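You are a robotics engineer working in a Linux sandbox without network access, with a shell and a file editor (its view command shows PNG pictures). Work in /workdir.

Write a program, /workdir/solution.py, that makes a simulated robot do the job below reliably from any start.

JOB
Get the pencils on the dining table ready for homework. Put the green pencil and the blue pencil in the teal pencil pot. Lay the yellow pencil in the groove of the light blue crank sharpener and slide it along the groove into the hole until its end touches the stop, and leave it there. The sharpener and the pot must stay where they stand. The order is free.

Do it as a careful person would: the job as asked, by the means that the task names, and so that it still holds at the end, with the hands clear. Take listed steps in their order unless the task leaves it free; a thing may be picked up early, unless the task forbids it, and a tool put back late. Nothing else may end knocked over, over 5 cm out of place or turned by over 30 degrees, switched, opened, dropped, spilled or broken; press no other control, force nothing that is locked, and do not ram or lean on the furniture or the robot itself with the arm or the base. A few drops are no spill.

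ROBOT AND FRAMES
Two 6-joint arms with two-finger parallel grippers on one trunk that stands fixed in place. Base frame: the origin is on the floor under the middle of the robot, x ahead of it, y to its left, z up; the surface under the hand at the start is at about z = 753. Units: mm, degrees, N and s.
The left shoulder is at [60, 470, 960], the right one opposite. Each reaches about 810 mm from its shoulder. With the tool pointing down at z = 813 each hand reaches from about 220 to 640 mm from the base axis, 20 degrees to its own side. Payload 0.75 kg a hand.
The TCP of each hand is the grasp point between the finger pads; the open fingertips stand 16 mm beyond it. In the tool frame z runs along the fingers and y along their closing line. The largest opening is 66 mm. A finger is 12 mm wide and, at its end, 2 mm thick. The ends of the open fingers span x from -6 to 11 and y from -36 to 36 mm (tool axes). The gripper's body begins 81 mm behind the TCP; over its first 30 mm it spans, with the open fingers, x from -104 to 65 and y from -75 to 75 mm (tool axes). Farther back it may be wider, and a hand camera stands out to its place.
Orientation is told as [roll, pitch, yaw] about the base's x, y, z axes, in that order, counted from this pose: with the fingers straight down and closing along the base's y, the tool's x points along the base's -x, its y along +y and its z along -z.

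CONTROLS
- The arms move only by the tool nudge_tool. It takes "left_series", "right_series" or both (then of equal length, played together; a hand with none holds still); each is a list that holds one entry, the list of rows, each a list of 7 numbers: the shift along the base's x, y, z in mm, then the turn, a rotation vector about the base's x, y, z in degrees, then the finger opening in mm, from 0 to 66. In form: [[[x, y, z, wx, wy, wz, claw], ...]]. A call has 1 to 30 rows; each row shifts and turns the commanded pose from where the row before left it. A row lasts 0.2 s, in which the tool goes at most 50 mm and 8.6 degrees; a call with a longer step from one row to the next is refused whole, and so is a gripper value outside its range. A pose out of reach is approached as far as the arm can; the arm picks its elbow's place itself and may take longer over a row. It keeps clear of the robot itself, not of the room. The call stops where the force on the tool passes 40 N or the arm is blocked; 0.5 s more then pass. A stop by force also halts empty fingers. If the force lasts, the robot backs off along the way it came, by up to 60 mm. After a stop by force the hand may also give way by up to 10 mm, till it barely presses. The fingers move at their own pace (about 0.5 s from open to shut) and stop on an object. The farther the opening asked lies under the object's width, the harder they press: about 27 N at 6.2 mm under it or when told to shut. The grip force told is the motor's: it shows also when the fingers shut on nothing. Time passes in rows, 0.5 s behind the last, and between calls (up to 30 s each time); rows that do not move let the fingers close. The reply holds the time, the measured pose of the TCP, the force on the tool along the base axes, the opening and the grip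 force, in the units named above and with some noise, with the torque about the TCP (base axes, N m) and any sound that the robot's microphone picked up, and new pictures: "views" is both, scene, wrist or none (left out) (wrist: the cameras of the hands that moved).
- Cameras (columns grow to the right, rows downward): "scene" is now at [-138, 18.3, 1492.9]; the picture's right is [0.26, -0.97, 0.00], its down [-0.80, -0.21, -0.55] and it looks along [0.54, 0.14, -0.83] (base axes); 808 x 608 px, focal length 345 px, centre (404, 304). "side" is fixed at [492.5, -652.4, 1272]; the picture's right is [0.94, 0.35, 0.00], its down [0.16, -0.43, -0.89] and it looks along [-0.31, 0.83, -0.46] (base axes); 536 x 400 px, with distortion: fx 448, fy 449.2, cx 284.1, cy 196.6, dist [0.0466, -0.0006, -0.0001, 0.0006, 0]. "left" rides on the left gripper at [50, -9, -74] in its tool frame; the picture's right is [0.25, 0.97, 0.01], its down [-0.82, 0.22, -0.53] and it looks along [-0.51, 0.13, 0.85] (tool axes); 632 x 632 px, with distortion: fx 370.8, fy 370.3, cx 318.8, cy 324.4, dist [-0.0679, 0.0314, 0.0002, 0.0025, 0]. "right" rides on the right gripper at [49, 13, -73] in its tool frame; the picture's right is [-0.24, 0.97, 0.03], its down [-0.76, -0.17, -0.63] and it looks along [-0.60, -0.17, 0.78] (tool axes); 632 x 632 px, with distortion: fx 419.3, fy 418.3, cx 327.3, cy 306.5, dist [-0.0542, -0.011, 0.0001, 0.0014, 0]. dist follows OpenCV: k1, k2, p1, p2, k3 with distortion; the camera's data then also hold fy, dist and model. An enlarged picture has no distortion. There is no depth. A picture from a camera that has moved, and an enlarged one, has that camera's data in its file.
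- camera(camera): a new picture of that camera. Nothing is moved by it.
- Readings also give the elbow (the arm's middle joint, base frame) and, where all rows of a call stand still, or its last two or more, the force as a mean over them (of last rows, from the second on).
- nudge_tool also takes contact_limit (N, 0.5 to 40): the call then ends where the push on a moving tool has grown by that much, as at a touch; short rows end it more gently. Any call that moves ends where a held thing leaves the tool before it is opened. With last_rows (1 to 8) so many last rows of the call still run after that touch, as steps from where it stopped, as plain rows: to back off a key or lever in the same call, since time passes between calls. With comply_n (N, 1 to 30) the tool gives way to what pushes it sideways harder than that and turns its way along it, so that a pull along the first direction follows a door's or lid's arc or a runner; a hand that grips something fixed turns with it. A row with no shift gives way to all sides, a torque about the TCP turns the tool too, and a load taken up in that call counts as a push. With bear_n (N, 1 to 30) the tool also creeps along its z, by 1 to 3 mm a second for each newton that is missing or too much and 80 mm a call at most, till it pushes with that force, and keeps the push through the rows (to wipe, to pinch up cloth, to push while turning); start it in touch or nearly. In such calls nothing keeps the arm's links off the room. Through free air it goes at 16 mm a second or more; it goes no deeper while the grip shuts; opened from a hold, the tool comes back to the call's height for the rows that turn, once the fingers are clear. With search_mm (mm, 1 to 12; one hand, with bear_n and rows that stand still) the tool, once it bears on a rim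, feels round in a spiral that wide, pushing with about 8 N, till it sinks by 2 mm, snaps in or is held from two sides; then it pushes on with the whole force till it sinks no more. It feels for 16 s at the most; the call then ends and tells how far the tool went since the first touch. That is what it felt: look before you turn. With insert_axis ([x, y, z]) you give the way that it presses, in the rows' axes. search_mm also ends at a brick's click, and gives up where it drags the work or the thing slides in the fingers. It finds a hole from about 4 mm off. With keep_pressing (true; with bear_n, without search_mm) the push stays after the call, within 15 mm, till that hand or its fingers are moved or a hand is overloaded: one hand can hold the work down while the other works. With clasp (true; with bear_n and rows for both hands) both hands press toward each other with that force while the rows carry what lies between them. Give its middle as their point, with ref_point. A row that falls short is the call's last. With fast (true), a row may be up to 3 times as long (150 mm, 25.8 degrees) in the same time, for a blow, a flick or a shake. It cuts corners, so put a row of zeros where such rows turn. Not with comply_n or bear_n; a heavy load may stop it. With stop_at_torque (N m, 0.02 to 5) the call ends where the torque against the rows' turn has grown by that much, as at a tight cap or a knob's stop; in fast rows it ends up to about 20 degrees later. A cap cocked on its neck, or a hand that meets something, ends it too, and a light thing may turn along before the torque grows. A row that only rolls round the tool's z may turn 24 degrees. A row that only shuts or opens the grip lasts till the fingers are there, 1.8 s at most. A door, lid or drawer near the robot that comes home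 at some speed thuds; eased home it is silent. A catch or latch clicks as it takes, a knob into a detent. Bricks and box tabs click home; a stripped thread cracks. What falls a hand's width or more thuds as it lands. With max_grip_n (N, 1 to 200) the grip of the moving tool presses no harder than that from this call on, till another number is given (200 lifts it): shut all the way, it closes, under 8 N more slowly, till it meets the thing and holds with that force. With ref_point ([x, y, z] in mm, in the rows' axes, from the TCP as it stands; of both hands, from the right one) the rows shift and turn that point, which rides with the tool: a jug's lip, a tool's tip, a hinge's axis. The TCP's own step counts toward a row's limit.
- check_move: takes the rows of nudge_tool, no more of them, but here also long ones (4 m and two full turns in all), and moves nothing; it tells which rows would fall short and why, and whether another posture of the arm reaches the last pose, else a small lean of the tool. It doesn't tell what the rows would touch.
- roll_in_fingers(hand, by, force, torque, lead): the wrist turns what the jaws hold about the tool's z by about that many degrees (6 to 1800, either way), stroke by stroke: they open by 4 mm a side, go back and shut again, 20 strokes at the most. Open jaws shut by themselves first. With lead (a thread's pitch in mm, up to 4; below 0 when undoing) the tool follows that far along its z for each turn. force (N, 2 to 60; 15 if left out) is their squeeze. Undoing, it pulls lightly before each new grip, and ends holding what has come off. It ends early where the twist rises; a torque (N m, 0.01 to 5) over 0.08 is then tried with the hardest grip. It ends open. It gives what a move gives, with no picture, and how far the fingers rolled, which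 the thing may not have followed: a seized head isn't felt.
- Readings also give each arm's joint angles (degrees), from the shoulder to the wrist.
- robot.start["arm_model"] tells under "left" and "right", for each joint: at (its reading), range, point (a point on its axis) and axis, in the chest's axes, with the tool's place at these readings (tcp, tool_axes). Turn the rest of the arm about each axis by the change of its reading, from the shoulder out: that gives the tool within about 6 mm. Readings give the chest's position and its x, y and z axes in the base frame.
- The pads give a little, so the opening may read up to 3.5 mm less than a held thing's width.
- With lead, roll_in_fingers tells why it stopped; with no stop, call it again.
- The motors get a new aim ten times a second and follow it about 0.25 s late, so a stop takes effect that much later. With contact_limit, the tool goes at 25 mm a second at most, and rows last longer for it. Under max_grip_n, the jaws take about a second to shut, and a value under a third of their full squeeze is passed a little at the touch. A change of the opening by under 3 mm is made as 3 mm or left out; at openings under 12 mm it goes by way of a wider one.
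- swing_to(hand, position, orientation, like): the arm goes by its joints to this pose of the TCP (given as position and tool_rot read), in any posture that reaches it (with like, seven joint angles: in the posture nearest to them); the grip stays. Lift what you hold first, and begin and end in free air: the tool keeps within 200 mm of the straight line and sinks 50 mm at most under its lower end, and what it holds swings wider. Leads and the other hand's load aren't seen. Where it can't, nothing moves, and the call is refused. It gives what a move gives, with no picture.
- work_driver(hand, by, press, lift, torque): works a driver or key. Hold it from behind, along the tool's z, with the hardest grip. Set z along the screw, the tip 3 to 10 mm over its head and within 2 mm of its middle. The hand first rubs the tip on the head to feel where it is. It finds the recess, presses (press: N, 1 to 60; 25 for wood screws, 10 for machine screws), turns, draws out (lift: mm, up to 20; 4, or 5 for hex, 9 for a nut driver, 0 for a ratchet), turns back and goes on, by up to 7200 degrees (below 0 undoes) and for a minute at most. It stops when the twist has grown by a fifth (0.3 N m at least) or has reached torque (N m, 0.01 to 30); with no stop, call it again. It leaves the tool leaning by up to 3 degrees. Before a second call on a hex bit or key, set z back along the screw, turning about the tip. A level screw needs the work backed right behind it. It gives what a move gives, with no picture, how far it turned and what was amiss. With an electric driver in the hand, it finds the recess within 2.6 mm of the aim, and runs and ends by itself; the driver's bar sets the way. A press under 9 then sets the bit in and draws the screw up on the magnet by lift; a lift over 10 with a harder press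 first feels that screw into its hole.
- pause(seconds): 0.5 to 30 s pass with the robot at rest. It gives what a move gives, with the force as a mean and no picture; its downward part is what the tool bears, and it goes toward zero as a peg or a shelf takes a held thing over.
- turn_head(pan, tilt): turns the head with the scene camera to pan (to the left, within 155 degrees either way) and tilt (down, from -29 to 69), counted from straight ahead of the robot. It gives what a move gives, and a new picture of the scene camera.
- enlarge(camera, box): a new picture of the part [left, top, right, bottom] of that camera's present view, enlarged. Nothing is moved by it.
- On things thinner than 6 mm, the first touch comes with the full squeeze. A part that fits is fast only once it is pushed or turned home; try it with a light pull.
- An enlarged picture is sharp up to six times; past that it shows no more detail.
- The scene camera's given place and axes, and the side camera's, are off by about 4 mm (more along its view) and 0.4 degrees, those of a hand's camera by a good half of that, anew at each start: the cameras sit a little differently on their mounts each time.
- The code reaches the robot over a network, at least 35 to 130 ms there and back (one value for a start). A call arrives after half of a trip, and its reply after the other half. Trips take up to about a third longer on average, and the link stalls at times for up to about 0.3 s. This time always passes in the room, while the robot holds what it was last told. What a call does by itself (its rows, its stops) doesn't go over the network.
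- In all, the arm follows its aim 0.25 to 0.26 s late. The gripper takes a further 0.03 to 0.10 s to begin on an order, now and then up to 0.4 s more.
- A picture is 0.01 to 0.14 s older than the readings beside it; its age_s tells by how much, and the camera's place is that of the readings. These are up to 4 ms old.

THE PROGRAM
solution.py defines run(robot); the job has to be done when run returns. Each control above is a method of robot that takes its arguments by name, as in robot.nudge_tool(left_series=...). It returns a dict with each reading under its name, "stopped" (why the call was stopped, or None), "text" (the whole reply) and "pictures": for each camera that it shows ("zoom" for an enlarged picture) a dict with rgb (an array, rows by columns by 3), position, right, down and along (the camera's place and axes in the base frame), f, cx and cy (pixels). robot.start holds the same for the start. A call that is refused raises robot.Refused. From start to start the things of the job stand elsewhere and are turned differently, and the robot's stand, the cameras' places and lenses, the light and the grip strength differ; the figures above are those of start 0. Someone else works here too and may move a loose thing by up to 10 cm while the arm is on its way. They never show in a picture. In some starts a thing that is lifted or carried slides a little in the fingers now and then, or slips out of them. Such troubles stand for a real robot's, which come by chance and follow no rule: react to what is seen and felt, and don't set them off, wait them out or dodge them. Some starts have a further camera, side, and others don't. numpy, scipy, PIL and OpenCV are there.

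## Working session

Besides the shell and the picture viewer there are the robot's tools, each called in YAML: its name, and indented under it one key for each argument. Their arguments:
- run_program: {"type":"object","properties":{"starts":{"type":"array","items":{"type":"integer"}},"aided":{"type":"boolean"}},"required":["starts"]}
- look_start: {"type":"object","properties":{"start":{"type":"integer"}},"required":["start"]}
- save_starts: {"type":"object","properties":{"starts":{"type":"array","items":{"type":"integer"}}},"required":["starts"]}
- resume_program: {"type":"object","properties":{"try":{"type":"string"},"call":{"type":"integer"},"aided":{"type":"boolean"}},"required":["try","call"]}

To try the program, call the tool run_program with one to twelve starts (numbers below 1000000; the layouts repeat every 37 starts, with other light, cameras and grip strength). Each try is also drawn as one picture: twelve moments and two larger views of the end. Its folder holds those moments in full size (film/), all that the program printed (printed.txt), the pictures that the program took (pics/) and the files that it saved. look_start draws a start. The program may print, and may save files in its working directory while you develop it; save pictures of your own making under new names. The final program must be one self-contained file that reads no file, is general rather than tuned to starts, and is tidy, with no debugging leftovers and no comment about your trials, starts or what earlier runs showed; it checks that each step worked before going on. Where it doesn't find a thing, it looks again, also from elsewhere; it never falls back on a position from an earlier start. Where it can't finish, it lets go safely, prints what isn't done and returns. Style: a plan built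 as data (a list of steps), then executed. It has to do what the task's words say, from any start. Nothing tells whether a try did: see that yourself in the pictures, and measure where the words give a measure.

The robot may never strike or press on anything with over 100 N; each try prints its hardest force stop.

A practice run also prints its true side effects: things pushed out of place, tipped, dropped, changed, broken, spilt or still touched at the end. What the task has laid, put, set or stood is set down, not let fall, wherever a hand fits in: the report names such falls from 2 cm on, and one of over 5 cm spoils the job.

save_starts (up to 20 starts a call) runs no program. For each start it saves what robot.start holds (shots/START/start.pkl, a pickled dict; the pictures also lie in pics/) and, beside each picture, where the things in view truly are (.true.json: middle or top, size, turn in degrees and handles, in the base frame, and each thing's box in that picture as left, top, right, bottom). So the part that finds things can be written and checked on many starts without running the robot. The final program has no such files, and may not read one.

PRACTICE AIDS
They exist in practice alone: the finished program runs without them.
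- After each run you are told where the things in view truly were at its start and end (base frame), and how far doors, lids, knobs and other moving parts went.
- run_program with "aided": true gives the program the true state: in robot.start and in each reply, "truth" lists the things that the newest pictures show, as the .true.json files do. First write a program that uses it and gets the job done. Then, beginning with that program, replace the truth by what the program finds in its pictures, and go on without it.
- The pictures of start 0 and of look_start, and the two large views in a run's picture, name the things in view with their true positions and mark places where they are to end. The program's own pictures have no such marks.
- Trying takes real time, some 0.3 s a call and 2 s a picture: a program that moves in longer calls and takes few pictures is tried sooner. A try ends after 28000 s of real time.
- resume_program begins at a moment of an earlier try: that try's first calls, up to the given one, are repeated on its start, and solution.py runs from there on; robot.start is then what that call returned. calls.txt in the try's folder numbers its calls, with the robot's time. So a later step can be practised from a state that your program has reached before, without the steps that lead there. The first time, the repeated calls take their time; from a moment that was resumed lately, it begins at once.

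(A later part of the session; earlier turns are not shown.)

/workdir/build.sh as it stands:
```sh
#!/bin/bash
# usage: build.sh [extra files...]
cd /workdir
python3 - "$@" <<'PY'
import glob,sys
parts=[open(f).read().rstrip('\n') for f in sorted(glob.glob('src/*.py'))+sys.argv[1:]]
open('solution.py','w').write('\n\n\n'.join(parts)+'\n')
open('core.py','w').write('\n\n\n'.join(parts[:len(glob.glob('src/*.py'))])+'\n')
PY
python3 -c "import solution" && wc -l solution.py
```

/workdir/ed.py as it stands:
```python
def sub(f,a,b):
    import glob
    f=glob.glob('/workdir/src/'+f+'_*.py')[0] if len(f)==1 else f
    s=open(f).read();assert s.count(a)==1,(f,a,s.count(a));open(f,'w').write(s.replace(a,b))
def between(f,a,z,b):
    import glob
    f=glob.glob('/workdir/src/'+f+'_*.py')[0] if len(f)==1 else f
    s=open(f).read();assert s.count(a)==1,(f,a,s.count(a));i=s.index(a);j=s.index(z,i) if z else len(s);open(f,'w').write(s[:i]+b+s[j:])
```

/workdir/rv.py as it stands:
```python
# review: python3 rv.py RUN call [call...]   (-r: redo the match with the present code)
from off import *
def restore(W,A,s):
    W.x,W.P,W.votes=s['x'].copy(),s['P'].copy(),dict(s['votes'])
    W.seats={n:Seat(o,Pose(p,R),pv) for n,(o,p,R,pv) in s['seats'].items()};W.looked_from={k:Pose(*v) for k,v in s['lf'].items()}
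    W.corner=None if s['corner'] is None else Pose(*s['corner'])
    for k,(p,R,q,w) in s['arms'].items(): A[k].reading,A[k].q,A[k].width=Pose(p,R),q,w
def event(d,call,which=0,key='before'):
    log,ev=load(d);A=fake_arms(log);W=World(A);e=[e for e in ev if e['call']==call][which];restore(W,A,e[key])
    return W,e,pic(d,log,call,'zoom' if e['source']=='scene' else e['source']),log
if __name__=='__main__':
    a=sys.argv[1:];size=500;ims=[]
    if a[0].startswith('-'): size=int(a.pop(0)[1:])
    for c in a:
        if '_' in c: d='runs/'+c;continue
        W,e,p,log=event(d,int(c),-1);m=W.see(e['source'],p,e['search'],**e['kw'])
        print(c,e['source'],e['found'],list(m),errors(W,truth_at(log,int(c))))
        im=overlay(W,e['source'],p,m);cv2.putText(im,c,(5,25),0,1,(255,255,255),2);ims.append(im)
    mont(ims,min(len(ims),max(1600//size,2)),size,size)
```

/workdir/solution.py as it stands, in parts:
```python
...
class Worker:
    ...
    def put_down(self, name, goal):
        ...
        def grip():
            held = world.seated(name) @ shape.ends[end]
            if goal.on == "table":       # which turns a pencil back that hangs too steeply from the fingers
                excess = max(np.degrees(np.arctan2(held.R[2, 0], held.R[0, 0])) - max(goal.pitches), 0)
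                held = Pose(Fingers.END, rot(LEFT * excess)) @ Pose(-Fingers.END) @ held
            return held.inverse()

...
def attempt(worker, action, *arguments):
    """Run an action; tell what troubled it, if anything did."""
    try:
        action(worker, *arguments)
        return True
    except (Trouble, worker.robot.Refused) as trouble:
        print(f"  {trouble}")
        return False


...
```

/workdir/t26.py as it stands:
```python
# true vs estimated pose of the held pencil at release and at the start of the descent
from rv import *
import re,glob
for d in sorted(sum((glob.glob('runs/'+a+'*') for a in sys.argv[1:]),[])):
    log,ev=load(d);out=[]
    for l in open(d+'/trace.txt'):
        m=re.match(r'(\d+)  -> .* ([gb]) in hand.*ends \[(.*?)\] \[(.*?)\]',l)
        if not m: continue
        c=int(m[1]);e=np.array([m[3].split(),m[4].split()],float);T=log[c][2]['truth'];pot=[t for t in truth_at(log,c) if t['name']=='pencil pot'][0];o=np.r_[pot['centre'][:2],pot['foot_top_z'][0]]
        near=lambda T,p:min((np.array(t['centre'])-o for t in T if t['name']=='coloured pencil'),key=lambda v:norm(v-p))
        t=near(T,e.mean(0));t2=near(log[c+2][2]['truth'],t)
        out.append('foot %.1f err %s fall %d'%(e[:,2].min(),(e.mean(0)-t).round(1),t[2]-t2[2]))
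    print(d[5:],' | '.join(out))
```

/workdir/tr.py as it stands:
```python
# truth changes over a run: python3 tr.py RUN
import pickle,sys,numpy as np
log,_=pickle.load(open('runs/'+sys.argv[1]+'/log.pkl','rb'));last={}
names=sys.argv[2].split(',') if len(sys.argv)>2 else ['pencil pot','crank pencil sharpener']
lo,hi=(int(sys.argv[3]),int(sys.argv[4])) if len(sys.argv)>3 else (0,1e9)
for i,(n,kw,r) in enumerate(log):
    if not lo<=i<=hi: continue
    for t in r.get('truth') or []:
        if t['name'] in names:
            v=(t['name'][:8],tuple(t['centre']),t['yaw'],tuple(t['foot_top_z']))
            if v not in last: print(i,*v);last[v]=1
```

run_program:
  starts: [44,52,53,54,55,56,74,75,76,77,78,79]
  aided: true

```text
start 44: the program ran to its end; ended at 256 s after 169 calls; force stops 0; side effects: none; picture: runs/025_start44/film.png
truly, at the start (base frame, mm): coloured pencil middle [451.0, -170.0, 746.0], turned 74.0 degrees; pencil pot middle [542.0, -9.0, 790.0], turned -88.0 degrees; coloured pencil middle [365.0, -101.0, 746.0], turned 115.0 degrees; pencil middle [460.0, 65.0, 746.0], turned 108.0 degrees; sharpener bore top [485.0, 188.0, 792.0], turned -93.0 degrees; crank pencil sharpener middle [506.0, 187.0, 792.0], turned -93.0 degrees; sharpener crank middle [612.0, 182.0, 783.0], turned to -0.0 degrees (shut 0.0, open 360.0)
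truly, at the end (base frame, mm): coloured pencil middle [556.0, -12.0, 807.0], turned -159.0 degrees; pencil pot middle [542.0, -9.0, 790.0], turned -88.0 degrees; coloured pencil middle [555.0, 3.0, 809.0], turned 78.0 degrees; pencil middle [485.0, 187.0, 796.0], turned -3.0 degrees; sharpener bore top [487.0, 188.0, 792.0], turned -93.0 degrees
truly, parts that move: sharpener crank turns from 0 (shut) to 360 (open) degrees: -0 at the start, -0 to -0 on the way, 0 at the end
put the blue pencil in the pot
put the green pencil in the pot
  the green pencil is not where it was
lay the yellow pencil in the groove
slide the yellow pencil to the stop
put the green pencil in the pot
All done.

start 52: the program ran to its end; ended at 249 s after 151 calls; force stops 0; side effects: none; picture: runs/025_start52/film.png
truly, at the start (base frame, mm): coloured pencil middle [397.0, -79.0, 761.0], turned -118.0 degrees; pencil pot middle [464.0, 62.0, 805.0], turned -91.0 degrees; coloured pencil middle [262.0, 46.0, 761.0], turned 92.0 degrees; pencil middle [286.0, 186.0, 761.0], turned 93.0 degrees; sharpener bore top [423.0, 237.0, 807.0], turned -77.0 degrees; crank pencil sharpener middle [444.0, 242.0, 807.0], turned -77.0 degrees; sharpener crank middle [547.0, 265.0, 798.0], turned to -0.0 degrees (shut 0.0, open 360.0)
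truly, at the end (base frame, mm): coloured pencil middle [456.0, 75.0, 822.0], turned 79.0 degrees; pencil pot middle [464.0, 63.0, 805.0], turned -91.0 degrees; coloured pencil middle [473.0, 74.0, 822.0], turned 15.0 degrees; pencil middle [422.0, 236.0, 811.0], turned 13.0 degrees; sharpener bore top [424.0, 237.0, 807.0], turned -77.0 degrees; crank pencil sharpener middle [445.0, 242.0, 807.0], turned -77.0 degrees
truly, parts that move: sharpener crank turns from 0 (shut) to 360 (open) degrees: -0 at the start, -0 to -0 on the way, 0 at the end
put the blue pencil in the pot
put the green pencil in the pot
lay the yellow pencil in the groove
slide the yellow pencil to the stop
All done.

start 53: the program ran to its end; ended at 262 s after 172 calls; force stops 0; side effects: none; picture: runs/025_start53/film.png
truly, at the start (base frame, mm): coloured pencil middle [396.0, -159.0, 746.0], turned 40.0 degrees; pencil pot middle [420.0, -26.0, 790.0], turned -151.0 degrees; coloured pencil middle [303.0, -195.0, 746.0], turned 64.0 degrees; pencil middle [297.0, 9.0, 746.0], turned 90.0 degrees; sharpener bore top [442.0, 103.0, 792.0], turned -89.0 degrees; crank pencil sharpener middle [464.0, 103.0, 792.0], turned -89.0 degrees; sharpener crank middle [569.0, 104.0, 783.0], turned to -0.0 degrees (shut 0.0, open 360.0)
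truly, at the end (base frame, mm): coloured pencil middle [434.0, -16.0, 808.0], turned 5.0 degrees; pencil pot middle [420.0, -26.0, 790.0], turned -151.0 degrees; coloured pencil middle [433.0, -35.0, 808.0], turned 5.0 degrees; pencil middle [441.0, 103.0, 796.0], turned 1.0 degrees; sharpener bore top [443.0, 103.0, 792.0], turned -89.0 degrees
truly, parts that move: sharpener crank turns from 0 (shut) to 360 (open) degrees: -0 at the start, -0 to -0 on the way, 0 at the end
put the blue pencil in the pot
put the green pencil in the pot
  the right camera does not show the green pencil
put the green pencil in the pot
lay the yellow pencil in the groove
slide the yellow pencil to the stop
All done.

start 54: the program ran to its end; ended at 269 s after 158 calls; force stops 0; side effects: none; picture: runs/025_start54/film.png
truly, at the start (base frame, mm): coloured pencil middle [379.0, -63.0, 750.0], turned -63.0 degrees; pencil pot middle [449.0, -56.0, 794.0], turned 97.0 degrees; coloured pencil middle [292.0, -38.0, 750.0], turned 107.0 degrees; pencil middle [396.0, 48.0, 750.0], turned 25.0 degrees; sharpener bore top [394.0, 189.0, 797.0], turned -71.0 degrees; crank pencil sharpener middle [414.0, 196.0, 797.0], turned -71.0 degrees; sharpener crank middle [515.0, 229.0, 787.0], turned to -0.0 degrees (shut 0.0, open 360.0)
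truly, at the end (base frame, mm): coloured pencil middle [444.0, -69.0, 811.0], turned 108.0 degrees; pencil pot middle [449.0, -56.0, 794.0], turned 97.0 degrees; coloured pencil middle [463.0, -58.0, 813.0], turned -5.0 degrees; pencil middle [393.0, 188.0, 800.0], turned 19.0 degrees; sharpener bore top [395.0, 189.0, 797.0], turned -71.0 degrees; crank pencil sharpener middle [415.0, 196.0, 797.0], turned -71.0 degrees; sharpener crank middle [515.0, 230.0, 787.0], turned to 0.0 degrees (shut 0.0, open 360.0)
truly, parts that move: sharpener crank turns from 0 (shut) to 360 (open) degrees: -0 at the start, -0 to -0 on the way, 0 at the end
put the blue pencil in the pot
put the green pencil in the pot
lay the yellow pencil in the groove
  the yellow pencil is not where it was
lay the yellow pencil in the groove
slide the yellow pencil to the stop
All done.

start 55: the program ran to its end; ended at 238 s after 151 calls; force stops 0; side effects: none; picture: runs/025_start55/film.png
truly, at the start (base frame, mm): coloured pencil middle [346.0, -85.0, 745.0], turned 97.0 degrees; pencil pot middle [444.0, -39.0, 789.0], turned -170.0 degrees; coloured pencil middle [319.0, 83.0, 745.0], turned 73.0 degrees; pencil middle [420.0, 133.0, 745.0], turned 93.0 degrees; sharpener bore top [389.0, 264.0, 791.0], turned -98.0 degrees; crank pencil sharpener middle [411.0, 261.0, 791.0], turned -98.0 degrees; sharpener crank middle [515.0, 247.0, 782.0], turned to -0.0 degrees (shut 0.0, open 360.0)
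truly, at the end (base frame, mm): coloured pencil middle [454.0, -42.0, 804.0], turned 164.0 degrees; pencil pot middle [444.0, -38.0, 789.0], turned -170.0 degrees; coloured pencil middle [453.0, -55.0, 807.0], turned -113.0 degrees; pencil middle [389.0, 263.0, 795.0], turned -8.0 degrees; sharpener bore top [391.0, 263.0, 791.0], turned -98.0 degrees; crank pencil sharpener middle [412.0, 261.0, 791.0], turned -98.0 degrees; sharpener crank middle [517.0, 246.0, 782.0], turned to -0.0 degrees (shut 0.0, open 360.0)
truly, parts that move: sharpener crank turns from 0 (shut) to 360 (open) degrees: -0 at the start, -0 to -0 on the way, -0 at the end
put the blue pencil in the pot
put the green pencil in the pot
lay the yellow pencil in the groove
slide the yellow pencil to the stop
All done.

start 56: the program ran to its end; ended at 257 s after 149 calls; force stops 0; side effects: none; picture: runs/025_start56/film.png
truly, at the start (base frame, mm): coloured pencil middle [299.0, -46.0, 761.0], turned -91.0 degrees; pencil pot middle [444.0, -135.0, 805.0], turned 97.0 degrees; coloured pencil middle [388.0, 9.0, 761.0], turned -102.0 degrees; pencil middle [442.0, 34.0, 761.0], turned -82.0 degrees; sharpener bore top [457.0, 143.0, 807.0], turned -96.0 degrees; crank pencil sharpener middle [479.0, 141.0, 807.0], turned -96.0 degrees; sharpener crank middle [584.0, 130.0, 798.0], turned to -0.0 degrees (shut 0.0, open 360.0)
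truly, at the end (base frame, mm): coloured pencil middle [456.0, -145.0, 823.0], turned -33.0 degrees; pencil pot middle [444.0, -135.0, 805.0], turned 97.0 degrees; coloured pencil middle [462.0, -132.0, 823.0], turned -24.0 degrees; pencil middle [456.0, 144.0, 811.0], turned -6.0 degrees; sharpener bore top [458.0, 143.0, 807.0], turned -96.0 degrees
truly, parts that move: sharpener crank turns from 0 (shut) to 360 (open) degrees: -0 at the start, -0 to -0 on the way, -0 at the end
put the green pencil in the pot
put the blue pencil in the pot
lay the yellow pencil in the groove
slide the yellow pencil to the stop
All done.

start 74: the program ran to its end; ended at 278 s after 162 calls; force stops 0; side effects: none; picture: runs/025_start74/film.png
truly, at the start (base frame, mm): coloured pencil middle [411.0, -106.0, 756.0], turned 126.0 degrees; pencil pot middle [402.0, 11.0, 800.0], turned -25.0 degrees; coloured pencil middle [336.0, -84.0, 756.0], turned -106.0 degrees; pencil middle [415.0, 116.0, 756.0], turned -53.0 degrees; sharpener bore top [422.0, 210.0, 803.0], turned -101.0 degrees; crank pencil sharpener middle [443.0, 206.0, 803.0], turned -101.0 degrees; sharpener crank middle [546.0, 186.0, 793.0], turned to -0.0 degrees (shut 0.0, open 360.0)
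truly, at the end (base frame, mm): coloured pencil middle [416.0, 4.0, 819.0], turned 2.0 degrees; pencil pot middle [402.0, 11.0, 800.0], turned -24.0 degrees; coloured pencil middle [397.0, 29.0, 819.0], turned 106.0 degrees; pencil middle [420.0, 211.0, 806.0], turned -11.0 degrees; sharpener bore top [422.0, 210.0, 803.0], turned -101.0 degrees; crank pencil sharpener middle [443.0, 206.0, 803.0], turned -101.0 degrees
truly, parts that move: sharpener crank turns from 0 (shut) to 360 (open) degrees: -0 at the start, -0 to -0 on the way, -0 at the end
put the blue pencil in the pot
  the blue pencil is not where it was
put the blue pencil in the pot
put the green pencil in the pot
lay the yellow pencil in the groove
slide the yellow pencil to the stop
All done.

start 75: the program ran to its end; ended at 417 s after 247 calls; force stops 0; side effects: none; picture: runs/025_start75/film.png
truly, at the start (base frame, mm): coloured pencil middle [430.0, -181.0, 744.0], turned -90.0 degrees; pencil pot middle [499.0, -79.0, 788.0], turned -85.0 degrees; coloured pencil middle [383.0, -141.0, 744.0], turned -67.0 degrees; pencil middle [469.0, -16.0, 744.0], turned 168.0 degrees; sharpener bore top [466.0, 137.0, 790.0], turned -101.0 degrees; crank pencil sharpener middle [487.0, 133.0, 790.0], turned -101.0 degrees; sharpener crank middle [591.0, 114.0, 781.0], turned to -0.0 degrees (shut 0.0, open 360.0)
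truly, at the end (base frame, mm): coloured pencil middle [493.0, -67.0, 804.0], turned 80.0 degrees; pencil pot middle [500.0, -79.0, 788.0], turned -85.0 degrees; coloured pencil middle [513.0, -80.0, 806.0], turned -14.0 degrees; pencil middle [465.0, 135.0, 794.0], turned -11.0 degrees; sharpener bore top [468.0, 137.0, 790.0], turned -101.0 degrees
truly, parts that move: sharpener crank turns from 0 (shut) to 360 (open) degrees: -0 at the start, -0 to -0 on the way, 0 at the end
put the green pencil in the pot
  the green pencil is not where it was
put the blue pencil in the pot
lay the yellow pencil in the groove
lay the yellow pencil in the groove
slide the yellow pencil to the stop
put the green pencil in the pot
put the green pencil in the pot
All done.

start 76: the program ran to its end; ended at 266 s after 171 calls; force stops 0; side effects: none; picture: runs/025_start76/film.png
truly, at the start (base frame, mm): coloured pencil middle [387.0, -180.0, 754.0], turned -174.0 degrees; pencil pot middle [433.0, -21.0, 798.0], turned 35.0 degrees; coloured pencil middle [289.0, -10.0, 754.0], turned 82.0 degrees; pencil middle [302.0, 125.0, 754.0], turned -8.0 degrees; sharpener bore top [439.0, 143.0, 800.0], turned -73.0 degrees; crank pencil sharpener middle [459.0, 150.0, 800.0], turned -73.0 degrees; sharpener crank middle [560.0, 181.0, 790.0], turned to -0.0 degrees (shut 0.0, open 360.0)
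truly, at the end (base frame, mm): coloured pencil middle [424.0, -7.0, 815.0], turned 88.0 degrees; pencil pot middle [433.0, -20.0, 798.0], turned 35.0 degrees; coloured pencil middle [419.0, -17.0, 815.0], turned -62.0 degrees; pencil middle [438.0, 143.0, 804.0], turned 17.0 degrees; sharpener bore top [440.0, 143.0, 800.0], turned -73.0 degrees
truly, parts that move: sharpener crank turns from 0 (shut) to 360 (open) degrees: -0 at the start, -0 to -0 on the way, 0 at the end
put the blue pencil in the pot
  the left camera does not show the blue pencil
put the green pencil in the pot
lay the yellow pencil in the groove
slide the yellow pencil to the stop
put the blue pencil in the pot
All done.

start 77: the program ran to its end; ended at 247 s after 152 calls; force stops 0; side effects: none; picture: runs/025_start77/film.png
truly, at the start (base frame, mm): coloured pencil middle [407.0, -142.0, 758.0], turned -99.0 degrees; pencil pot middle [357.0, 55.0, 802.0], turned -144.0 degrees; coloured pencil middle [332.0, -21.0, 758.0], turned -160.0 degrees; pencil middle [290.0, 195.0, 758.0], turned -90.0 degrees; sharpener bore top [404.0, 198.0, 804.0], turned -89.0 degrees; crank pencil sharpener middle [426.0, 199.0, 804.0], turned -89.0 degrees; sharpener crank middle [531.0, 202.0, 795.0], turned to -0.0 degrees (shut 0.0, open 360.0)
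truly, at the end (base frame, mm): coloured pencil middle [345.0, 63.0, 818.0], turned -72.0 degrees; pencil pot middle [357.0, 55.0, 802.0], turned -144.0 degrees; coloured pencil middle [353.0, 65.0, 817.0], turned 108.0 degrees; pencil middle [404.0, 198.0, 808.0], turned 1.0 degrees; sharpener bore top [406.0, 198.0, 804.0], turned -89.0 degrees; crank pencil sharpener middle [428.0, 199.0, 804.0], turned -89.0 degrees
truly, parts that move: sharpener crank turns from 0 (shut) to 360 (open) degrees: -0 at the start, -0 to -0 on the way, -0 at the end
put the blue pencil in the pot
put the green pencil in the pot
lay the yellow pencil in the groove
slide the yellow pencil to the stop
All done.

start 78: the program ran to its end; ended at 275 s after 164 calls; force stops 0; side effects: none; picture: runs/025_start78/film.png
truly, at the start (base frame, mm): coloured pencil middle [355.0, -188.0, 749.0], turned -151.0 degrees; pencil pot middle [434.0, -81.0, 793.0], turned -105.0 degrees; coloured pencil middle [298.0, 37.0, 749.0], turned 93.0 degrees; pencil middle [352.0, 6.0, 749.0], turned 88.0 degrees; sharpener bore top [413.0, 123.0, 796.0], turned -87.0 degrees; crank pencil sharpener middle [434.0, 124.0, 796.0], turned -87.0 degrees; sharpener crank middle [540.0, 130.0, 786.0], turned to -0.0 degrees (shut 0.0, open 360.0)
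truly, at the end (base frame, mm): coloured pencil middle [449.0, -86.0, 812.0], turned -27.0 degrees; pencil pot middle [434.0, -81.0, 793.0], turned -105.0 degrees; coloured pencil middle [429.0, -102.0, 813.0], turned -83.0 degrees; pencil middle [412.0, 121.0, 799.0], turned 3.0 degrees; sharpener bore top [414.0, 123.0, 796.0], turned -87.0 degrees
truly, parts that move: sharpener crank turns from 0 (shut) to 360 (open) degrees: -0 at the start, -0 to -0 on the way, -0 at the end
put the blue pencil in the pot
put the green pencil in the pot
lay the yellow pencil in the groove
  the left camera does not show the yellow pencil
lay the yellow pencil in the groove
slide the yellow pencil to the stop
All done.

start 79: the program ran to its end; ended at 291 s after 170 calls; force stops 0; side effects: none; picture: runs/025_start79/film.png
truly, at the start (base frame, mm): coloured pencil middle [442.0, -235.0, 758.0], turned -104.0 degrees; pencil pot middle [533.0, -146.0, 802.0], turned -90.0 degrees; coloured pencil middle [339.0, -213.0, 758.0], turned 90.0 degrees; pencil middle [400.0, 10.0, 758.0], turned -115.0 degrees; sharpener bore top [525.0, 42.0, 804.0], turned -106.0 degrees; crank pencil sharpener middle [546.0, 36.0, 804.0], turned -106.0 degrees; sharpener crank middle [648.0, 7.0, 795.0], turned to -0.0 degrees (shut 0.0, open 360.0)
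truly, at the end (base frame, mm): coloured pencil middle [534.0, -131.0, 821.0], turned 79.0 degrees; pencil pot middle [532.0, -146.0, 802.0], turned -89.0 degrees; coloured pencil middle [538.0, -159.0, 819.0], turned -27.0 degrees; pencil middle [526.0, 41.0, 808.0], turned -16.0 degrees; sharpener bore top [528.0, 41.0, 804.0], turned -106.0 degrees
truly, parts that move: sharpener crank turns from 0 (shut) to 360 (open) degrees: -0 at the start, -0 to -0 on the way, 0 at the end
put the blue pencil in the pot
  the blue pencil is not where it was
put the green pencil in the pot
put the blue pencil in the pot
lay the yellow pencil in the groove
slide the yellow pencil to the stop
All done.
```

```bash
cd /workdir && for s in 53 76 78; do c=$(grep TROUBLE runs/025_start$s/trace.txt | head -1 | cut -d' ' -f1); echo $s $c; python3 tr.py 025_start$s "coloured pencil,pencil" $((c-7)) $((c+6)); done; python3 t26.py 025; python3 t23.py runs/025_start* 2>&1 | tail -14; cat t23.py
```

```text
53 49
42 coloured (396.0, -159.0, 746.0) 40.0 (742.0, 750.0)
42 coloured (433.0, -35.0, 808.0) 6.0 (746.0, 869.0)
42 pencil (297.0, 9.0, 746.0) 90.0 (742.0, 750.0)
47 coloured (365.0, -211.0, 746.0) 41.0 (742.0, 750.0)
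48 coloured (357.0, -225.0, 746.0) 41.0 (742.0, 750.0)
76 15
8 coloured (387.0, -180.0, 754.0) -174.0 (750.0, 757.0)
8 coloured (289.0, -10.0, 754.0) 82.0 (750.0, 757.0)
8 pencil (302.0, 125.0, 754.0) -8.0 (750.0, 757.0)
13 coloured (316.0, -63.0, 754.0) 81.0 (750.0, 757.0)
14 coloured (332.0, -95.0, 754.0) 81.0 (750.0, 757.0)
78 87
80 coloured (449.0, -86.0, 812.0) -27.0 (750.0, 874.0)
80 coloured (429.0, -102.0, 813.0) -83.0 (750.0, 877.0)
80 pencil (352.0, 6.0, 749.0) 88.0 (746.0, 753.0)
85 pencil (313.0, 48.0, 749.0) 85.0 (746.0, 753.0)
86 pencil (288.0, 76.0, 749.0) 83.0 (746.0, 753.0)
025_start44 foot 9.3 err [-1.  -0.1  0.2] fall 4 | foot 13.0 err [ 1.   0.2 -0.2] fall 10
025_start52 foot 10.4 err [1.5 0.5 0.1] fall 7 | foot 9.9 err [ 1.1 -0.2 -0.2] fall 7
025_start53 foot 10.1 err [ 1.6  2.3 -0.2] fall 6 | foot 10.5 err [-0.8  0.2  0.4] fall 6
025_start54 foot 10.2 err [ 0.7 -0.6  0.9] fall 5 | foot 12.6 err [ 0.7  1.1 -0.8] fall 11
025_start55 foot 12.2 err [-1.   0.2  0.9] fall 8 | foot 8.3 err [0.4 3.3 3.2] fall 4
025_start56 foot 7.5 err [-0.1 -0.5  1.3] fall 2 | foot 9.7 err [-1.5  0.1  0.5] fall 5
025_start74 foot 10.5 err [ 0.2 -0.4 -0.7] fall 7 | foot 8.8 err [ 0.1 -1.1 -1.4] fall 6
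025_start75 foot 12.0 err [ 1.8 -1.2 -0.1] fall 8 | foot 8.2 err [ 0.4  0.5 -1. ] fall 7
025_start76 foot 7.9 err [-0.3  0.   0.8] fall 5 | foot 12.4 err [-1.3  0.7  0.2] fall 9
025_start77 foot 9.9 err [-1.  -0.3  0.7] fall 8 | foot 12.5 err [-0.2 -0.1  1.1] fall 9
025_start78 foot 10.3 err [-1.9 -0.8  1.1] fall 6 | foot 8.4 err [-1.9  2.  -1.8] fall 6
025_start79 foot 7.7 err [-0.2  0.6 -0.4] fall 3 | foot 9.2 err [ 2.5 -0.4 -1.1] fall 7
Traceback (most recent call last):
  File "/workdir/t23.py", line 3, in <module>
    log,_=load('runs/'+d);S={}
          ~~~~^^^^^^^^^^^
  File "/workdir/off.py", line 7, in load
    log, events = pickle.load(open(d + '/log.pkl', 'rb'))
                              ~~~~^^^^^^^^^^^^^^^^^^^^^^
FileNotFoundError: [Errno 2] No such file or directory: 'runs/runs/025_start44/log.pkl'
from off import *
for d in sys.argv[1:]:
    log,_=load('runs/'+d);S={}
    for i,(n,kw,r) in enumerate(log):
        T={t['name']:t for t in r.get('truth') or []}
        if all(k in T for k in('pencil','sharpener bore','crank pencil sharpener')):
            s=T['crank pencil sharpener'];F=Pose(s['centre'],rot(UP*(s['yaw']+90)));p=F.into(np.array(T['pencil']['centre']))
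            if p[0]>-30: S[tuple(np.r_[s['centre'],T['pencil']['centre']])]=np.r_[i,p,F.into(np.array(T['sharpener bore']['top'])),T['pencil']['size'][0],s['size']]
    v=np.array(list(S.values()));print(d,len(v),v.mean(0),v[:,1])
import json
print([(t['size']) for s in range(20) for t in json.load(open(f'shots/{s}/pics/000_scene.true.json'))['things'] if t['name'] in('pencil','sharpener bore')][:20])
```

```bash
cd /workdir && python3 t23.py $(ls runs | grep ^025) 2>&1 | head -12 | cut -c1-170; awk 'length>120' src/*.py; python3 -m pyflakes core.py 2>&1 | head; python3 - <<'E'
import ast,re
s=open('core.py').read();t=ast.parse(s)
names=set()
for n in ast.walk(t):
    if isinstance(n,(ast.FunctionDef,ast.ClassDef)): names.add(n.name)
    if isinstance(n,ast.Name) and isinstance(n.ctx,ast.Store): names.add(n.id)
    if isinstance(n,ast.Attribute) and isinstance(n.ctx,ast.Store): names.add(n.attr)
    if isinstance(n,ast.arg): names.add(n.arg)
print([n for n in names if len(re.findall(r'\b'+n+r'\b',s))<2])
for f in ast.walk(t):
    if isinstance(f,ast.FunctionDef):
        st={n.id for n in ast.walk(f) if isinstance(n,ast.Name) and isinstance(n.ctx,ast.Store)}|{a.arg for a in f.args.args}
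        ld={n.id for n in ast.walk(f) if isinstance(n,ast.Name) and isinstance(n.ctx,ast.Load)}
        if st-ld-{'_','self'}: print(f.name,st-ld-{'_','self'})
E
```

```text
025_start44 7 [127.29 -24.4   -1.14   4.   -21.17  -0.11   0.   104.    80.   165.   100.  ] [-25.96 -26.02 -24.97 -23.97 -22.97 -23.97 -22.97]
025_start52 3 [141.67 -24.41  -0.52   4.   -21.59  -0.15   0.   104.    80.   165.   100.  ] [-25.71 -23.76 -23.76]
025_start53 4 [156.5  -25.     0.44   4.   -22.     0.38   0.   104.    80.   165.   100.  ] [-27. -25. -24. -24.]
025_start54 5 [147.6  -24.68  -1.02   3.   -21.19  -0.11   0.   104.    80.   165.   100.  ] [-27.84 -25.62 -23.73 -22.79 -23.41]
025_start55 6 [120.17   1.15 -63.29 -16.   -21.85  -0.21   0.   104.    80.   165.   100.  ] [ 26.73  27.72  25.6  -26.03 -24.04 -23.05]
025_start56 6 [114.67 -25.33 -55.62 -14.67 -21.92  -0.29   0.   104.    80.   165.   100.  ] [-25.61 -27.5  -25.3  -26.17 -24.18 -23.19]
025_start74 4 [121.75 -11.69 -68.24 -26.25 -21.38  -0.08   0.   104.    80.   165.   100.  ] [-10.31  -6.96  -5.98 -23.53]
025_start75 10 [143.8  -14.03 -45.72  -8.1  -21.38  -0.08   0.   104.    80.   165.   100.  ] [ 10.76  10.57   9.4  -27.27 -25.3  -24.32 -24.13 -23.15 -22.96 -23.94]
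025_start76 4 [135.25 -25.12  -0.95   4.   -21.17  -0.85   0.   104.    80.   165.   100.  ] [-29.7  -24.33 -23.38 -23.09]
025_start77 3 [144.   -24.68  -0.57   4.   -22.01  -0.62   0.   104.    80.   165.   100.  ] [-26.01 -24.01 -24.01]
025_start78 4 [153.5  -24.37  -1.73   3.   -21.02   0.1    0.   104.    80.   165.   100.  ] [-27.12 -24.12 -23.13 -23.13]
025_start79 4 [158.5  -24.48  -0.78   4.   -21.53  -0.19   0.   104.    80.   165.   100.  ] [-26.92 -24.72 -23.76 -22.53]
python3.13: No module named pyflakes
['__matmul__', '__getitem__', 'run']
outline {'eye'}
edge_strength {'on_robot', 'inner'}
```

```bash
cd /workdir && python3 - <<'E'
from ed import *
sub('g','''       # which turns a pencil back that hangs too steeply from the fingers''','''       # the table itself turns back a pencil that hangs too steeply''')
sub('h','''    except (Trouble, worker.robot.Refused) as trouble:''','''    except (Trouble, ValueError, worker.robot.Refused) as trouble:''')
E
./build.sh; cp -r src my/src_026; cp solution.py my/solution_026.py; grep -n "open(\|pickle\|import " solution.py; tail -60 solution.py | head -30
```

```text
1778 solution.py
8:import functools
9:import itertools
10:from collections import namedtuple
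12:import cv2
13:import numpy as np
14:from scipy.optimize import least_squares
15:from scipy.spatial.transform import Rotation
        return self.is_in(name, place) and self.world.seated(name).p[0] > self.stopped_at.get(name, np.inf) - 3


# ---------------------------------------------------------------------------- the plan

Step = namedtuple("Step", "words pencil place action check after", defaults=[None])
TRIES = 8


def build_plan():
    lay = Step("lay the yellow pencil in the groove", "yellow", "sharpener", Worker.bring, Worker.is_in)
    return [
        Step("put the green pencil in the pot", "green", "pot", Worker.bring, Worker.is_in),
        Step("put the blue pencil in the pot", "blue", "pot", Worker.bring, Worker.is_in),
        lay,
        Step("slide the yellow pencil to the stop", "yellow", "sharpener", Worker.slide_to_stop, Worker.is_at_stop,
             after=lay),
    ]


def attempt(worker, action, *arguments):
    """Run an action; tell what troubled it, if anything did."""
    try:
        action(worker, *arguments)
        return True
    except (Trouble, ValueError, worker.robot.Refused) as trouble:
        print(f"  {trouble}")
        return False
```

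run_program:
  starts: [20,21,22,23,24,25]

```text
start 20: the program ran to its end; ended at 308 s after 196 calls; force stops 0; side effects: none; picture: runs/026_start20/film.png
truly, at the start (base frame, mm): coloured pencil middle [558.0, -138.0, 755.0], turned -79.0 degrees; pencil pot middle [488.0, 18.0, 799.0], turned -72.0 degrees; coloured pencil middle [406.0, -105.0, 755.0], turned -82.0 degrees; pencil middle [398.0, 144.0, 755.0], turned 160.0 degrees; sharpener bore top [517.0, 198.0, 802.0], turned -86.0 degrees; crank pencil sharpener middle [538.0, 200.0, 802.0], turned -86.0 degrees
truly, at the end (base frame, mm): coloured pencil middle [503.0, 16.0, 817.0], turned -1.0 degrees; pencil pot middle [488.0, 18.0, 799.0], turned -72.0 degrees; coloured pencil middle [499.0, 24.0, 815.0], turned 1.0 degrees; pencil middle [515.0, 197.0, 805.0], turned 4.0 degrees; sharpener bore top [517.0, 198.0, 802.0], turned -86.0 degrees
truly, parts that move: sharpener crank turns from 0 (shut) to 360 (open) degrees: -0 at the start, -0 to -0 on the way, 0 at the end
put the blue pencil in the pot
lay the yellow pencil in the groove
slide the yellow pencil to the stop
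put the green pencil in the pot
put the green pencil in the pot
All done.

start 21: the program ran to its end; ended at 257 s after 156 calls; force stops 0; side effects: none; picture: runs/026_start21/film.png
truly, at the start (base frame, mm): coloured pencil middle [375.0, -139.0, 753.0], turned 69.0 degrees; pencil pot middle [476.0, -6.0, 797.0], turned -174.0 degrees; coloured pencil middle [361.0, 45.0, 753.0], turned -38.0 degrees; pencil middle [328.0, 157.0, 753.0], turned -50.0 degrees; sharpener bore top [446.0, 183.0, 799.0], turned -79.0 degrees; crank pencil sharpener middle [468.0, 187.0, 799.0], turned -79.0 degrees; sharpener crank middle [571.0, 207.0, 789.0], turned to -0.0 degrees (shut 0.0, open 360.0)
truly, at the end (base frame, mm): coloured pencil middle [485.0, 8.0, 814.0], turned -176.0 degrees; pencil pot middle [476.0, -6.0, 797.0], turned -174.0 degrees; coloured pencil middle [479.0, -17.0, 812.0], turned 88.0 degrees; pencil middle [446.0, 183.0, 803.0], turned 11.0 degrees; sharpener bore top [448.0, 183.0, 799.0], turned -79.0 degrees; crank pencil sharpener middle [469.0, 187.0, 799.0], turned -79.0 degrees
truly, parts that move: sharpener crank turns from 0 (shut) to 360 (open) degrees: -0 at the start, -0 to -0 on the way, -0 at the end
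put the blue pencil in the pot
put the green pencil in the pot
lay the yellow pencil in the groove
slide the yellow pencil to the stop
All done.

start 22: the program ran to its end; ended at 241 s after 152 calls; force stops 0; side effects: none; picture: runs/026_start22/film.png
truly, at the start (base frame, mm): coloured pencil middle [280.0, -104.0, 761.0], turned -84.0 degrees; pencil pot middle [454.0, -63.0, 805.0], turned -95.0 degrees; coloured pencil middle [305.0, 53.0, 761.0], turned 61.0 degrees; pencil middle [431.0, 25.0, 761.0], turned 26.0 degrees; sharpener bore top [448.0, 142.0, 807.0], turned -112.0 degrees; crank pencil sharpener middle [468.0, 134.0, 807.0], turned -112.0 degrees; sharpener crank middle [566.0, 95.0, 798.0], turned to -0.0 degrees (shut 0.0, open 360.0)
truly, at the end (base frame, mm): coloured pencil middle [466.0, -64.0, 820.0], turned -18.0 degrees; pencil pot middle [454.0, -64.0, 805.0], turned -95.0 degrees; coloured pencil middle [451.0, -85.0, 825.0], turned -74.0 degrees; pencil middle [447.0, 143.0, 811.0], turned -22.0 degrees; sharpener bore top [449.0, 142.0, 807.0], turned -112.0 degrees
truly, parts that move: sharpener crank turns from 0 (shut) to 360 (open) degrees: -0 at the start, -0 to -0 on the way, -0 at the end
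put the blue pencil in the pot
put the green pencil in the pot
lay the yellow pencil in the groove
slide the yellow pencil to the stop
All done.

start 23: the program ran to its end; ended at 245 s after 150 calls; force stops 0; side effects: none; picture: runs/026_start23/film.png
truly, at the start (base frame, mm): coloured pencil middle [336.0, -137.0, 751.0], turned 100.0 degrees; pencil pot middle [401.0, -114.0, 795.0], turned -163.0 degrees; coloured pencil middle [255.0, -80.0, 751.0], turned -94.0 degrees; pencil middle [362.0, 24.0, 751.0], turned 0.0 degrees; sharpener bore top [361.0, 152.0, 798.0], turned -93.0 degrees; crank pencil sharpener middle [382.0, 151.0, 798.0], turned -93.0 degrees; sharpener crank middle [488.0, 145.0, 788.0], turned to -0.0 degrees (shut 0.0, open 360.0)
truly, at the end (base frame, mm): coloured pencil middle [416.0, -109.0, 813.0], turned -18.0 degrees; pencil pot middle [401.0, -114.0, 795.0], turned -163.0 degrees; coloured pencil middle [410.0, -120.0, 810.0], turned -29.0 degrees; pencil middle [360.0, 151.0, 801.0], turned -3.0 degrees; sharpener bore top [362.0, 152.0, 798.0], turned -93.0 degrees; crank pencil sharpener middle [384.0, 151.0, 798.0], turned -93.0 degrees
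truly, parts that move: sharpener crank turns from 0 (shut) to 360 (open) degrees: -0 at the start, -0 to -0 on the way, 0 at the end
put the blue pencil in the pot
put the green pencil in the pot
lay the yellow pencil in the groove
slide the yellow pencil to the stop
All done.

start 24: the program ran to its end; ended at 288 s after 163 calls; force stops 0; side effects: none; picture: runs/026_start24/film.png
truly, at the start (base frame, mm): coloured pencil middle [284.0, -148.0, 751.0], turned -127.0 degrees; pencil pot middle [403.0, -25.0, 795.0], turned -82.0 degrees; coloured pencil middle [267.0, -48.0, 751.0], turned -144.0 degrees; pencil middle [282.0, 53.0, 751.0], turned 57.0 degrees; sharpener bore top [386.0, 165.0, 797.0], turned -78.0 degrees; crank pencil sharpener middle [407.0, 170.0, 797.0], turned -78.0 degrees; sharpener crank middle [510.0, 191.0, 788.0], turned to -0.0 degrees (shut 0.0, open 360.0)
truly, at the end (base frame, mm): coloured pencil middle [387.0, -17.0, 813.0], turned 114.0 degrees; pencil pot middle [403.0, -25.0, 795.0], turned -82.0 degrees; coloured pencil middle [401.0, -14.0, 811.0], turned -66.0 degrees; pencil middle [384.0, 165.0, 801.0], turned 12.0 degrees; sharpener bore top [386.0, 165.0, 797.0], turned -78.0 degrees; crank pencil sharpener middle [407.0, 170.0, 797.0], turned -78.0 degrees
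truly, parts that move: sharpener crank turns from 0 (shut) to 360 (open) degrees: -0 at the start, -0 to -0 on the way, 0 at the end
lay the yellow pencil in the groove
slide the yellow pencil to the stop
put the blue pencil in the pot
put the green pencil in the pot
  the green pencil is not where it was
put the green pencil in the pot
All done.

start 25: the program ran to its end; ended at 259 s after 154 calls; force stops 0; side effects: none; picture: runs/026_start25/film.png
truly, at the start (base frame, mm): coloured pencil middle [424.0, 9.0, 751.0], turned -89.0 degrees; pencil pot middle [492.0, 17.0, 795.0], turned -101.0 degrees; coloured pencil middle [360.0, -130.0, 751.0], turned -32.0 degrees; pencil middle [348.0, 165.0, 751.0], turned -92.0 degrees; sharpener bore top [445.0, 191.0, 798.0], turned -87.0 degrees; crank pencil sharpener middle [467.0, 192.0, 798.0], turned -87.0 degrees; sharpener crank middle [572.0, 197.0, 788.0], turned to -0.0 degrees (shut 0.0, open 360.0)
truly, at the end (base frame, mm): coloured pencil middle [502.0, 21.0, 811.0], turned 16.0 degrees; pencil pot middle [492.0, 17.0, 795.0], turned -101.0 degrees; coloured pencil middle [508.0, 11.0, 813.0], turned -164.0 degrees; pencil middle [444.0, 190.0, 801.0], turned 3.0 degrees; sharpener bore top [446.0, 191.0, 798.0], turned -87.0 degrees; crank pencil sharpener middle [467.0, 192.0, 798.0], turned -87.0 degrees
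truly, parts that move: sharpener crank turns from 0 (shut) to 360 (open) degrees: -0 at the start, -0 to -0 on the way, 0 at the end
put the green pencil in the pot
put the blue pencil in the pot
lay the yellow pencil in the groove
slide the yellow pencil to the stop
All done.
```

View /workdir/runs/026_start22/film.png

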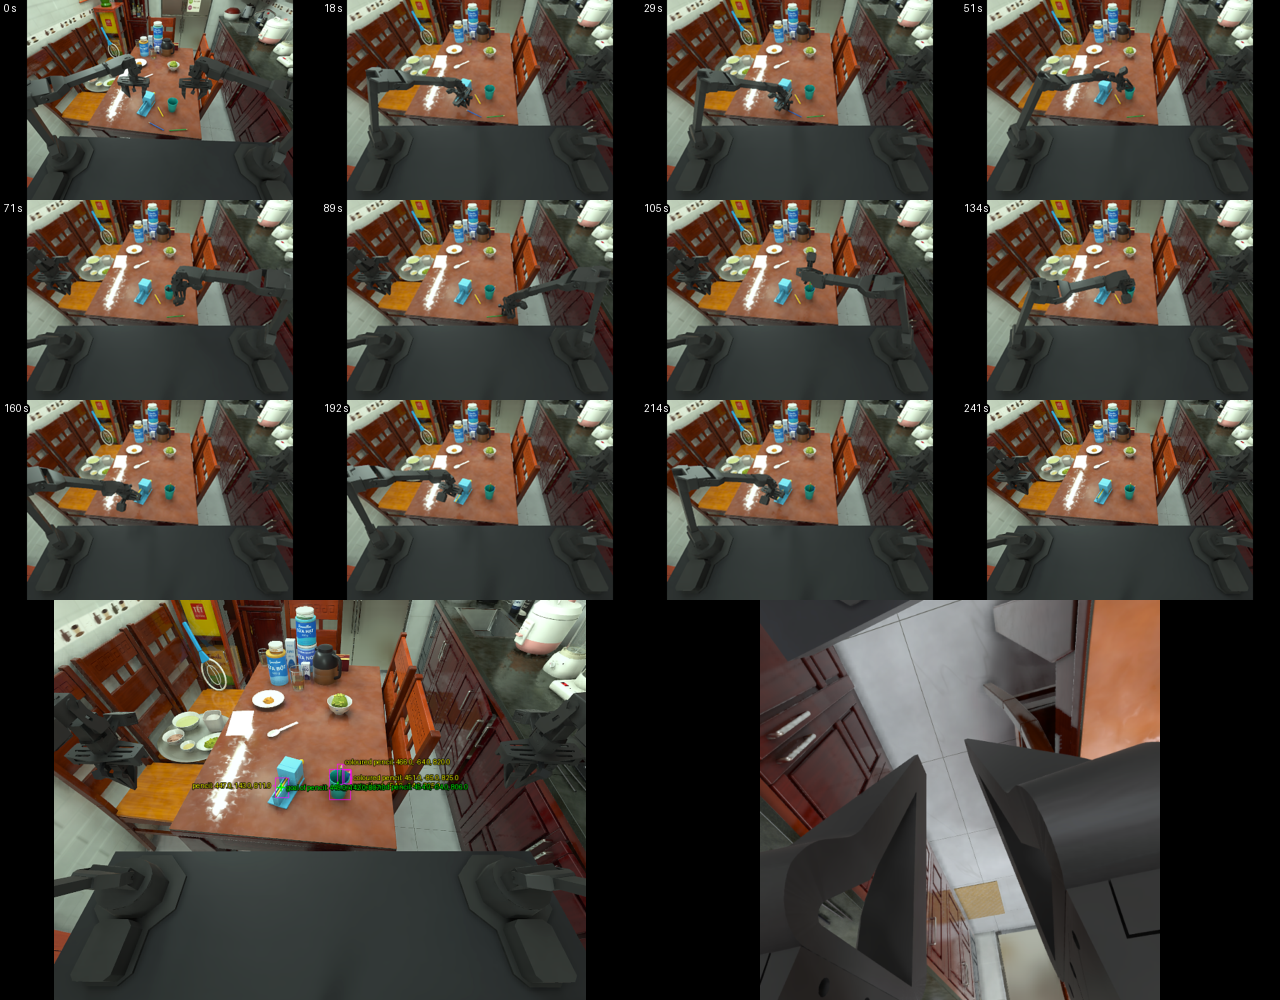

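run_program:
  starts: [26,27,28,29,30,31]

```text
start 26: the program ran to its end; ended at 287 s after 174 calls; force stops 0; side effects: none; picture: runs/027_start26/film.png
truly, at the start (base frame, mm): coloured pencil middle [399.0, -120.0, 746.0], turned 85.0 degrees; pencil pot middle [471.0, -52.0, 790.0], turned 102.0 degrees; coloured pencil middle [314.0, 114.0, 746.0], turned 106.0 degrees; pencil middle [441.0, 86.0, 746.0], turned -74.0 degrees; sharpener bore top [451.0, 208.0, 792.0], turned -93.0 degrees; crank pencil sharpener middle [473.0, 207.0, 792.0], turned -93.0 degrees; sharpener crank middle [578.0, 201.0, 783.0], turned to -0.0 degrees (shut 0.0, open 360.0)
truly, at the end (base frame, mm): coloured pencil middle [481.0, -61.0, 806.0], turned 175.0 degrees; pencil pot middle [471.0, -52.0, 790.0], turned 102.0 degrees; coloured pencil middle [461.0, -63.0, 807.0], turned 90.0 degrees; pencil middle [450.0, 208.0, 796.0], turned -3.0 degrees; sharpener bore top [452.0, 208.0, 792.0], turned -93.0 degrees; crank pencil sharpener middle [473.0, 207.0, 792.0], turned -93.0 degrees
truly, parts that move: sharpener crank turns from 0 (shut) to 360 (open) degrees: -0 at the start, -0 to -0 on the way, 0 at the end
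put the blue pencil in the pot
  the blue pencil is not where it was
put the green pencil in the pot
put the blue pencil in the pot
lay the yellow pencil in the groove
slide the yellow pencil to the stop
All done.

start 27: the program ran to its end; ended at 252 s after 149 calls; force stops 0; side effects: none; picture: runs/027_start27/film.png
truly, at the start (base frame, mm): coloured pencil middle [346.0, -174.0, 746.0], turned -72.0 degrees; pencil pot middle [456.0, -42.0, 790.0], turned -102.0 degrees; coloured pencil middle [334.0, -15.0, 746.0], turned -40.0 degrees; pencil middle [357.0, 62.0, 746.0], turned -160.0 degrees; sharpener bore top [429.0, 161.0, 792.0], turned -106.0 degrees; crank pencil sharpener middle [450.0, 155.0, 792.0], turned -106.0 degrees; sharpener crank middle [551.0, 125.0, 783.0], turned to -0.0 degrees (shut 0.0, open 360.0)
truly, at the end (base frame, mm): coloured pencil middle [447.0, -26.0, 809.0], turned -87.0 degrees; pencil pot middle [456.0, -42.0, 790.0], turned -102.0 degrees; coloured pencil middle [469.0, -50.0, 807.0], turned -173.0 degrees; pencil middle [428.0, 161.0, 796.0], turned -16.0 degrees; sharpener bore top [430.0, 161.0, 792.0], turned -106.0 degrees
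truly, parts that move: sharpener crank turns from 0 (shut) to 360 (open) degrees: -0 at the start, -0 to -0 on the way, 0 at the end
put the green pencil in the pot
put the blue pencil in the pot
lay the yellow pencil in the groove
slide the yellow pencil to the stop
All done.

start 28: the program ran to its end; ended at 334 s after 202 calls; force stops 0; side effects: none; picture: runs/027_start28/film.png
truly, at the start (base frame, mm): coloured pencil middle [449.0, -116.0, 752.0], turned 4.0 degrees; pencil pot middle [490.0, -38.0, 796.0], turned -104.0 degrees; coloured pencil middle [328.0, -35.0, 752.0], turned 18.0 degrees; pencil middle [433.0, 47.0, 752.0], turned 169.0 degrees; sharpener bore top [441.0, 137.0, 799.0], turned -72.0 degrees; crank pencil sharpener middle [462.0, 143.0, 799.0], turned -72.0 degrees; sharpener crank middle [562.0, 176.0, 789.0], turned to -0.0 degrees (shut 0.0, open 360.0)
truly, at the end (base frame, mm): coloured pencil middle [489.0, -28.0, 812.0], turned -82.0 degrees; pencil pot middle [490.0, -38.0, 796.0], turned -104.0 degrees; coloured pencil middle [497.0, -54.0, 814.0], turned 168.0 degrees; pencil middle [441.0, 136.0, 802.0], turned 18.0 degrees; sharpener bore top [443.0, 137.0, 799.0], turned -72.0 degrees
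truly, parts that move: sharpener crank turns from 0 (shut) to 360 (open) degrees: -0 at the start, -0 to -0 on the way, -0 at the end
put the green pencil in the pot
put the blue pencil in the pot
  the blue pencil is not where it was
put the blue pencil in the pot
lay the yellow pencil in the groove
lay the yellow pencil in the groove
slide the yellow pencil to the stop
All done.

start 29: the program ran to its end; ended at 311 s after 175 calls; force stops 0; side effects: none; picture: runs/027_start29/film.png
truly, at the start (base frame, mm): coloured pencil middle [403.0, -157.0, 747.0], turned -73.0 degrees; pencil pot middle [417.0, -35.0, 791.0], turned 100.0 degrees; coloured pencil middle [304.0, -114.0, 747.0], turned -97.0 degrees; pencil middle [429.0, 107.0, 747.0], turned 24.0 degrees; sharpener bore top [397.0, 202.0, 794.0], turned -86.0 degrees; crank pencil sharpener middle [419.0, 203.0, 794.0], turned -86.0 degrees; sharpener crank middle [524.0, 210.0, 784.0], turned to -0.0 degrees (shut 0.0, open 360.0)
truly, at the end (base frame, mm): coloured pencil middle [409.0, -21.0, 810.0], turned -109.0 degrees; pencil pot middle [414.0, -37.0, 791.0], turned 100.0 degrees; coloured pencil middle [430.0, -49.0, 811.0], turned -7.0 degrees; pencil middle [396.0, 202.0, 797.0], turned 4.0 degrees; sharpener bore top [398.0, 202.0, 794.0], turned -86.0 degrees; crank pencil sharpener middle [420.0, 203.0, 794.0], turned -86.0 degrees
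truly, parts that move: sharpener crank turns from 0 (shut) to 360 (open) degrees: -0 at the start, -0 to -0 on the way, -0 at the end
put the blue pencil in the pot
lay the yellow pencil in the groove
slide the yellow pencil to the stop
put the green pencil in the pot
  the right arm was stopped: stopped in row 7 (right hand): the held thing left the tool; the commanded pose is now the measured one
put the green pencil in the pot
All done.

start 30: the program ran to its end; ended at 266 s after 168 calls; force stops 0; side effects: none; picture: runs/027_start30/film.png
truly, at the start (base frame, mm): coloured pencil middle [445.0, -6.0, 764.0], turned -2.0 degrees; pencil pot middle [502.0, 51.0, 808.0], turned -88.0 degrees; coloured pencil middle [343.0, 131.0, 764.0], turned 64.0 degrees; pencil middle [442.0, 177.0, 764.0], turned -23.0 degrees; sharpener bore top [474.0, 268.0, 810.0], turned -96.0 degrees; crank pencil sharpener middle [495.0, 265.0, 810.0], turned -96.0 degrees; sharpener crank middle [600.0, 254.0, 800.0], turned to -0.0 degrees (shut 0.0, open 360.0)
truly, at the end (base frame, mm): coloured pencil middle [519.0, 55.0, 826.0], turned 164.0 degrees; pencil pot middle [502.0, 51.0, 808.0], turned -88.0 degrees; coloured pencil middle [499.0, 38.0, 825.0], turned -67.0 degrees; pencil middle [474.0, 269.0, 814.0], turned -6.0 degrees; sharpener bore top [476.0, 267.0, 810.0], turned -96.0 degrees; crank pencil sharpener middle [497.0, 265.0, 810.0], turned -96.0 degrees
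truly, parts that move: sharpener crank turns from 0 (shut) to 360 (open) degrees: -0 at the start, -0 to -0 on the way, -0 at the end
put the blue pencil in the pot
  the blue pencil is not where it was
put the green pencil in the pot
put the blue pencil in the pot
lay the yellow pencil in the groove
slide the yellow pencil to the stop
All done.

start 31: the program ran to its end; ended at 342 s after 209 calls; force stops 0; side effects: none; picture: runs/027_start31/film.png
truly, at the start (base frame, mm): coloured pencil middle [395.0, -153.0, 756.0], turned -87.0 degrees; pencil pot middle [501.0, -23.0, 800.0], turned -73.0 degrees; coloured pencil middle [364.0, 10.0, 756.0], turned -117.0 degrees; pencil middle [464.0, 82.0, 756.0], turned -178.0 degrees; sharpener bore top [472.0, 176.0, 802.0], turned -96.0 degrees; crank pencil sharpener middle [493.0, 174.0, 802.0], turned -96.0 degrees; sharpener crank middle [598.0, 163.0, 793.0], turned to -0.0 degrees (shut 0.0, open 360.0)
truly, at the end (base frame, mm): coloured pencil middle [515.0, -29.0, 817.0], turned 5.0 degrees; pencil pot middle [501.0, -23.0, 800.0], turned -73.0 degrees; coloured pencil middle [507.0, -31.0, 817.0], turned -17.0 degrees; pencil middle [470.0, 177.0, 806.0], turned -6.0 degrees; sharpener bore top [472.0, 176.0, 802.0], turned -96.0 degrees
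truly, parts that move: sharpener crank turns from 0 (shut) to 360 (open) degrees: -0 at the start, -0 to -0 on the way, -0 at the end
put the blue pencil in the pot
  the right camera does not show the blue pencil
put the green pencil in the pot
put the blue pencil in the pot
lay the yellow pencil in the groove
lay the yellow pencil in the groove
slide the yellow pencil to the stop
All done.
```

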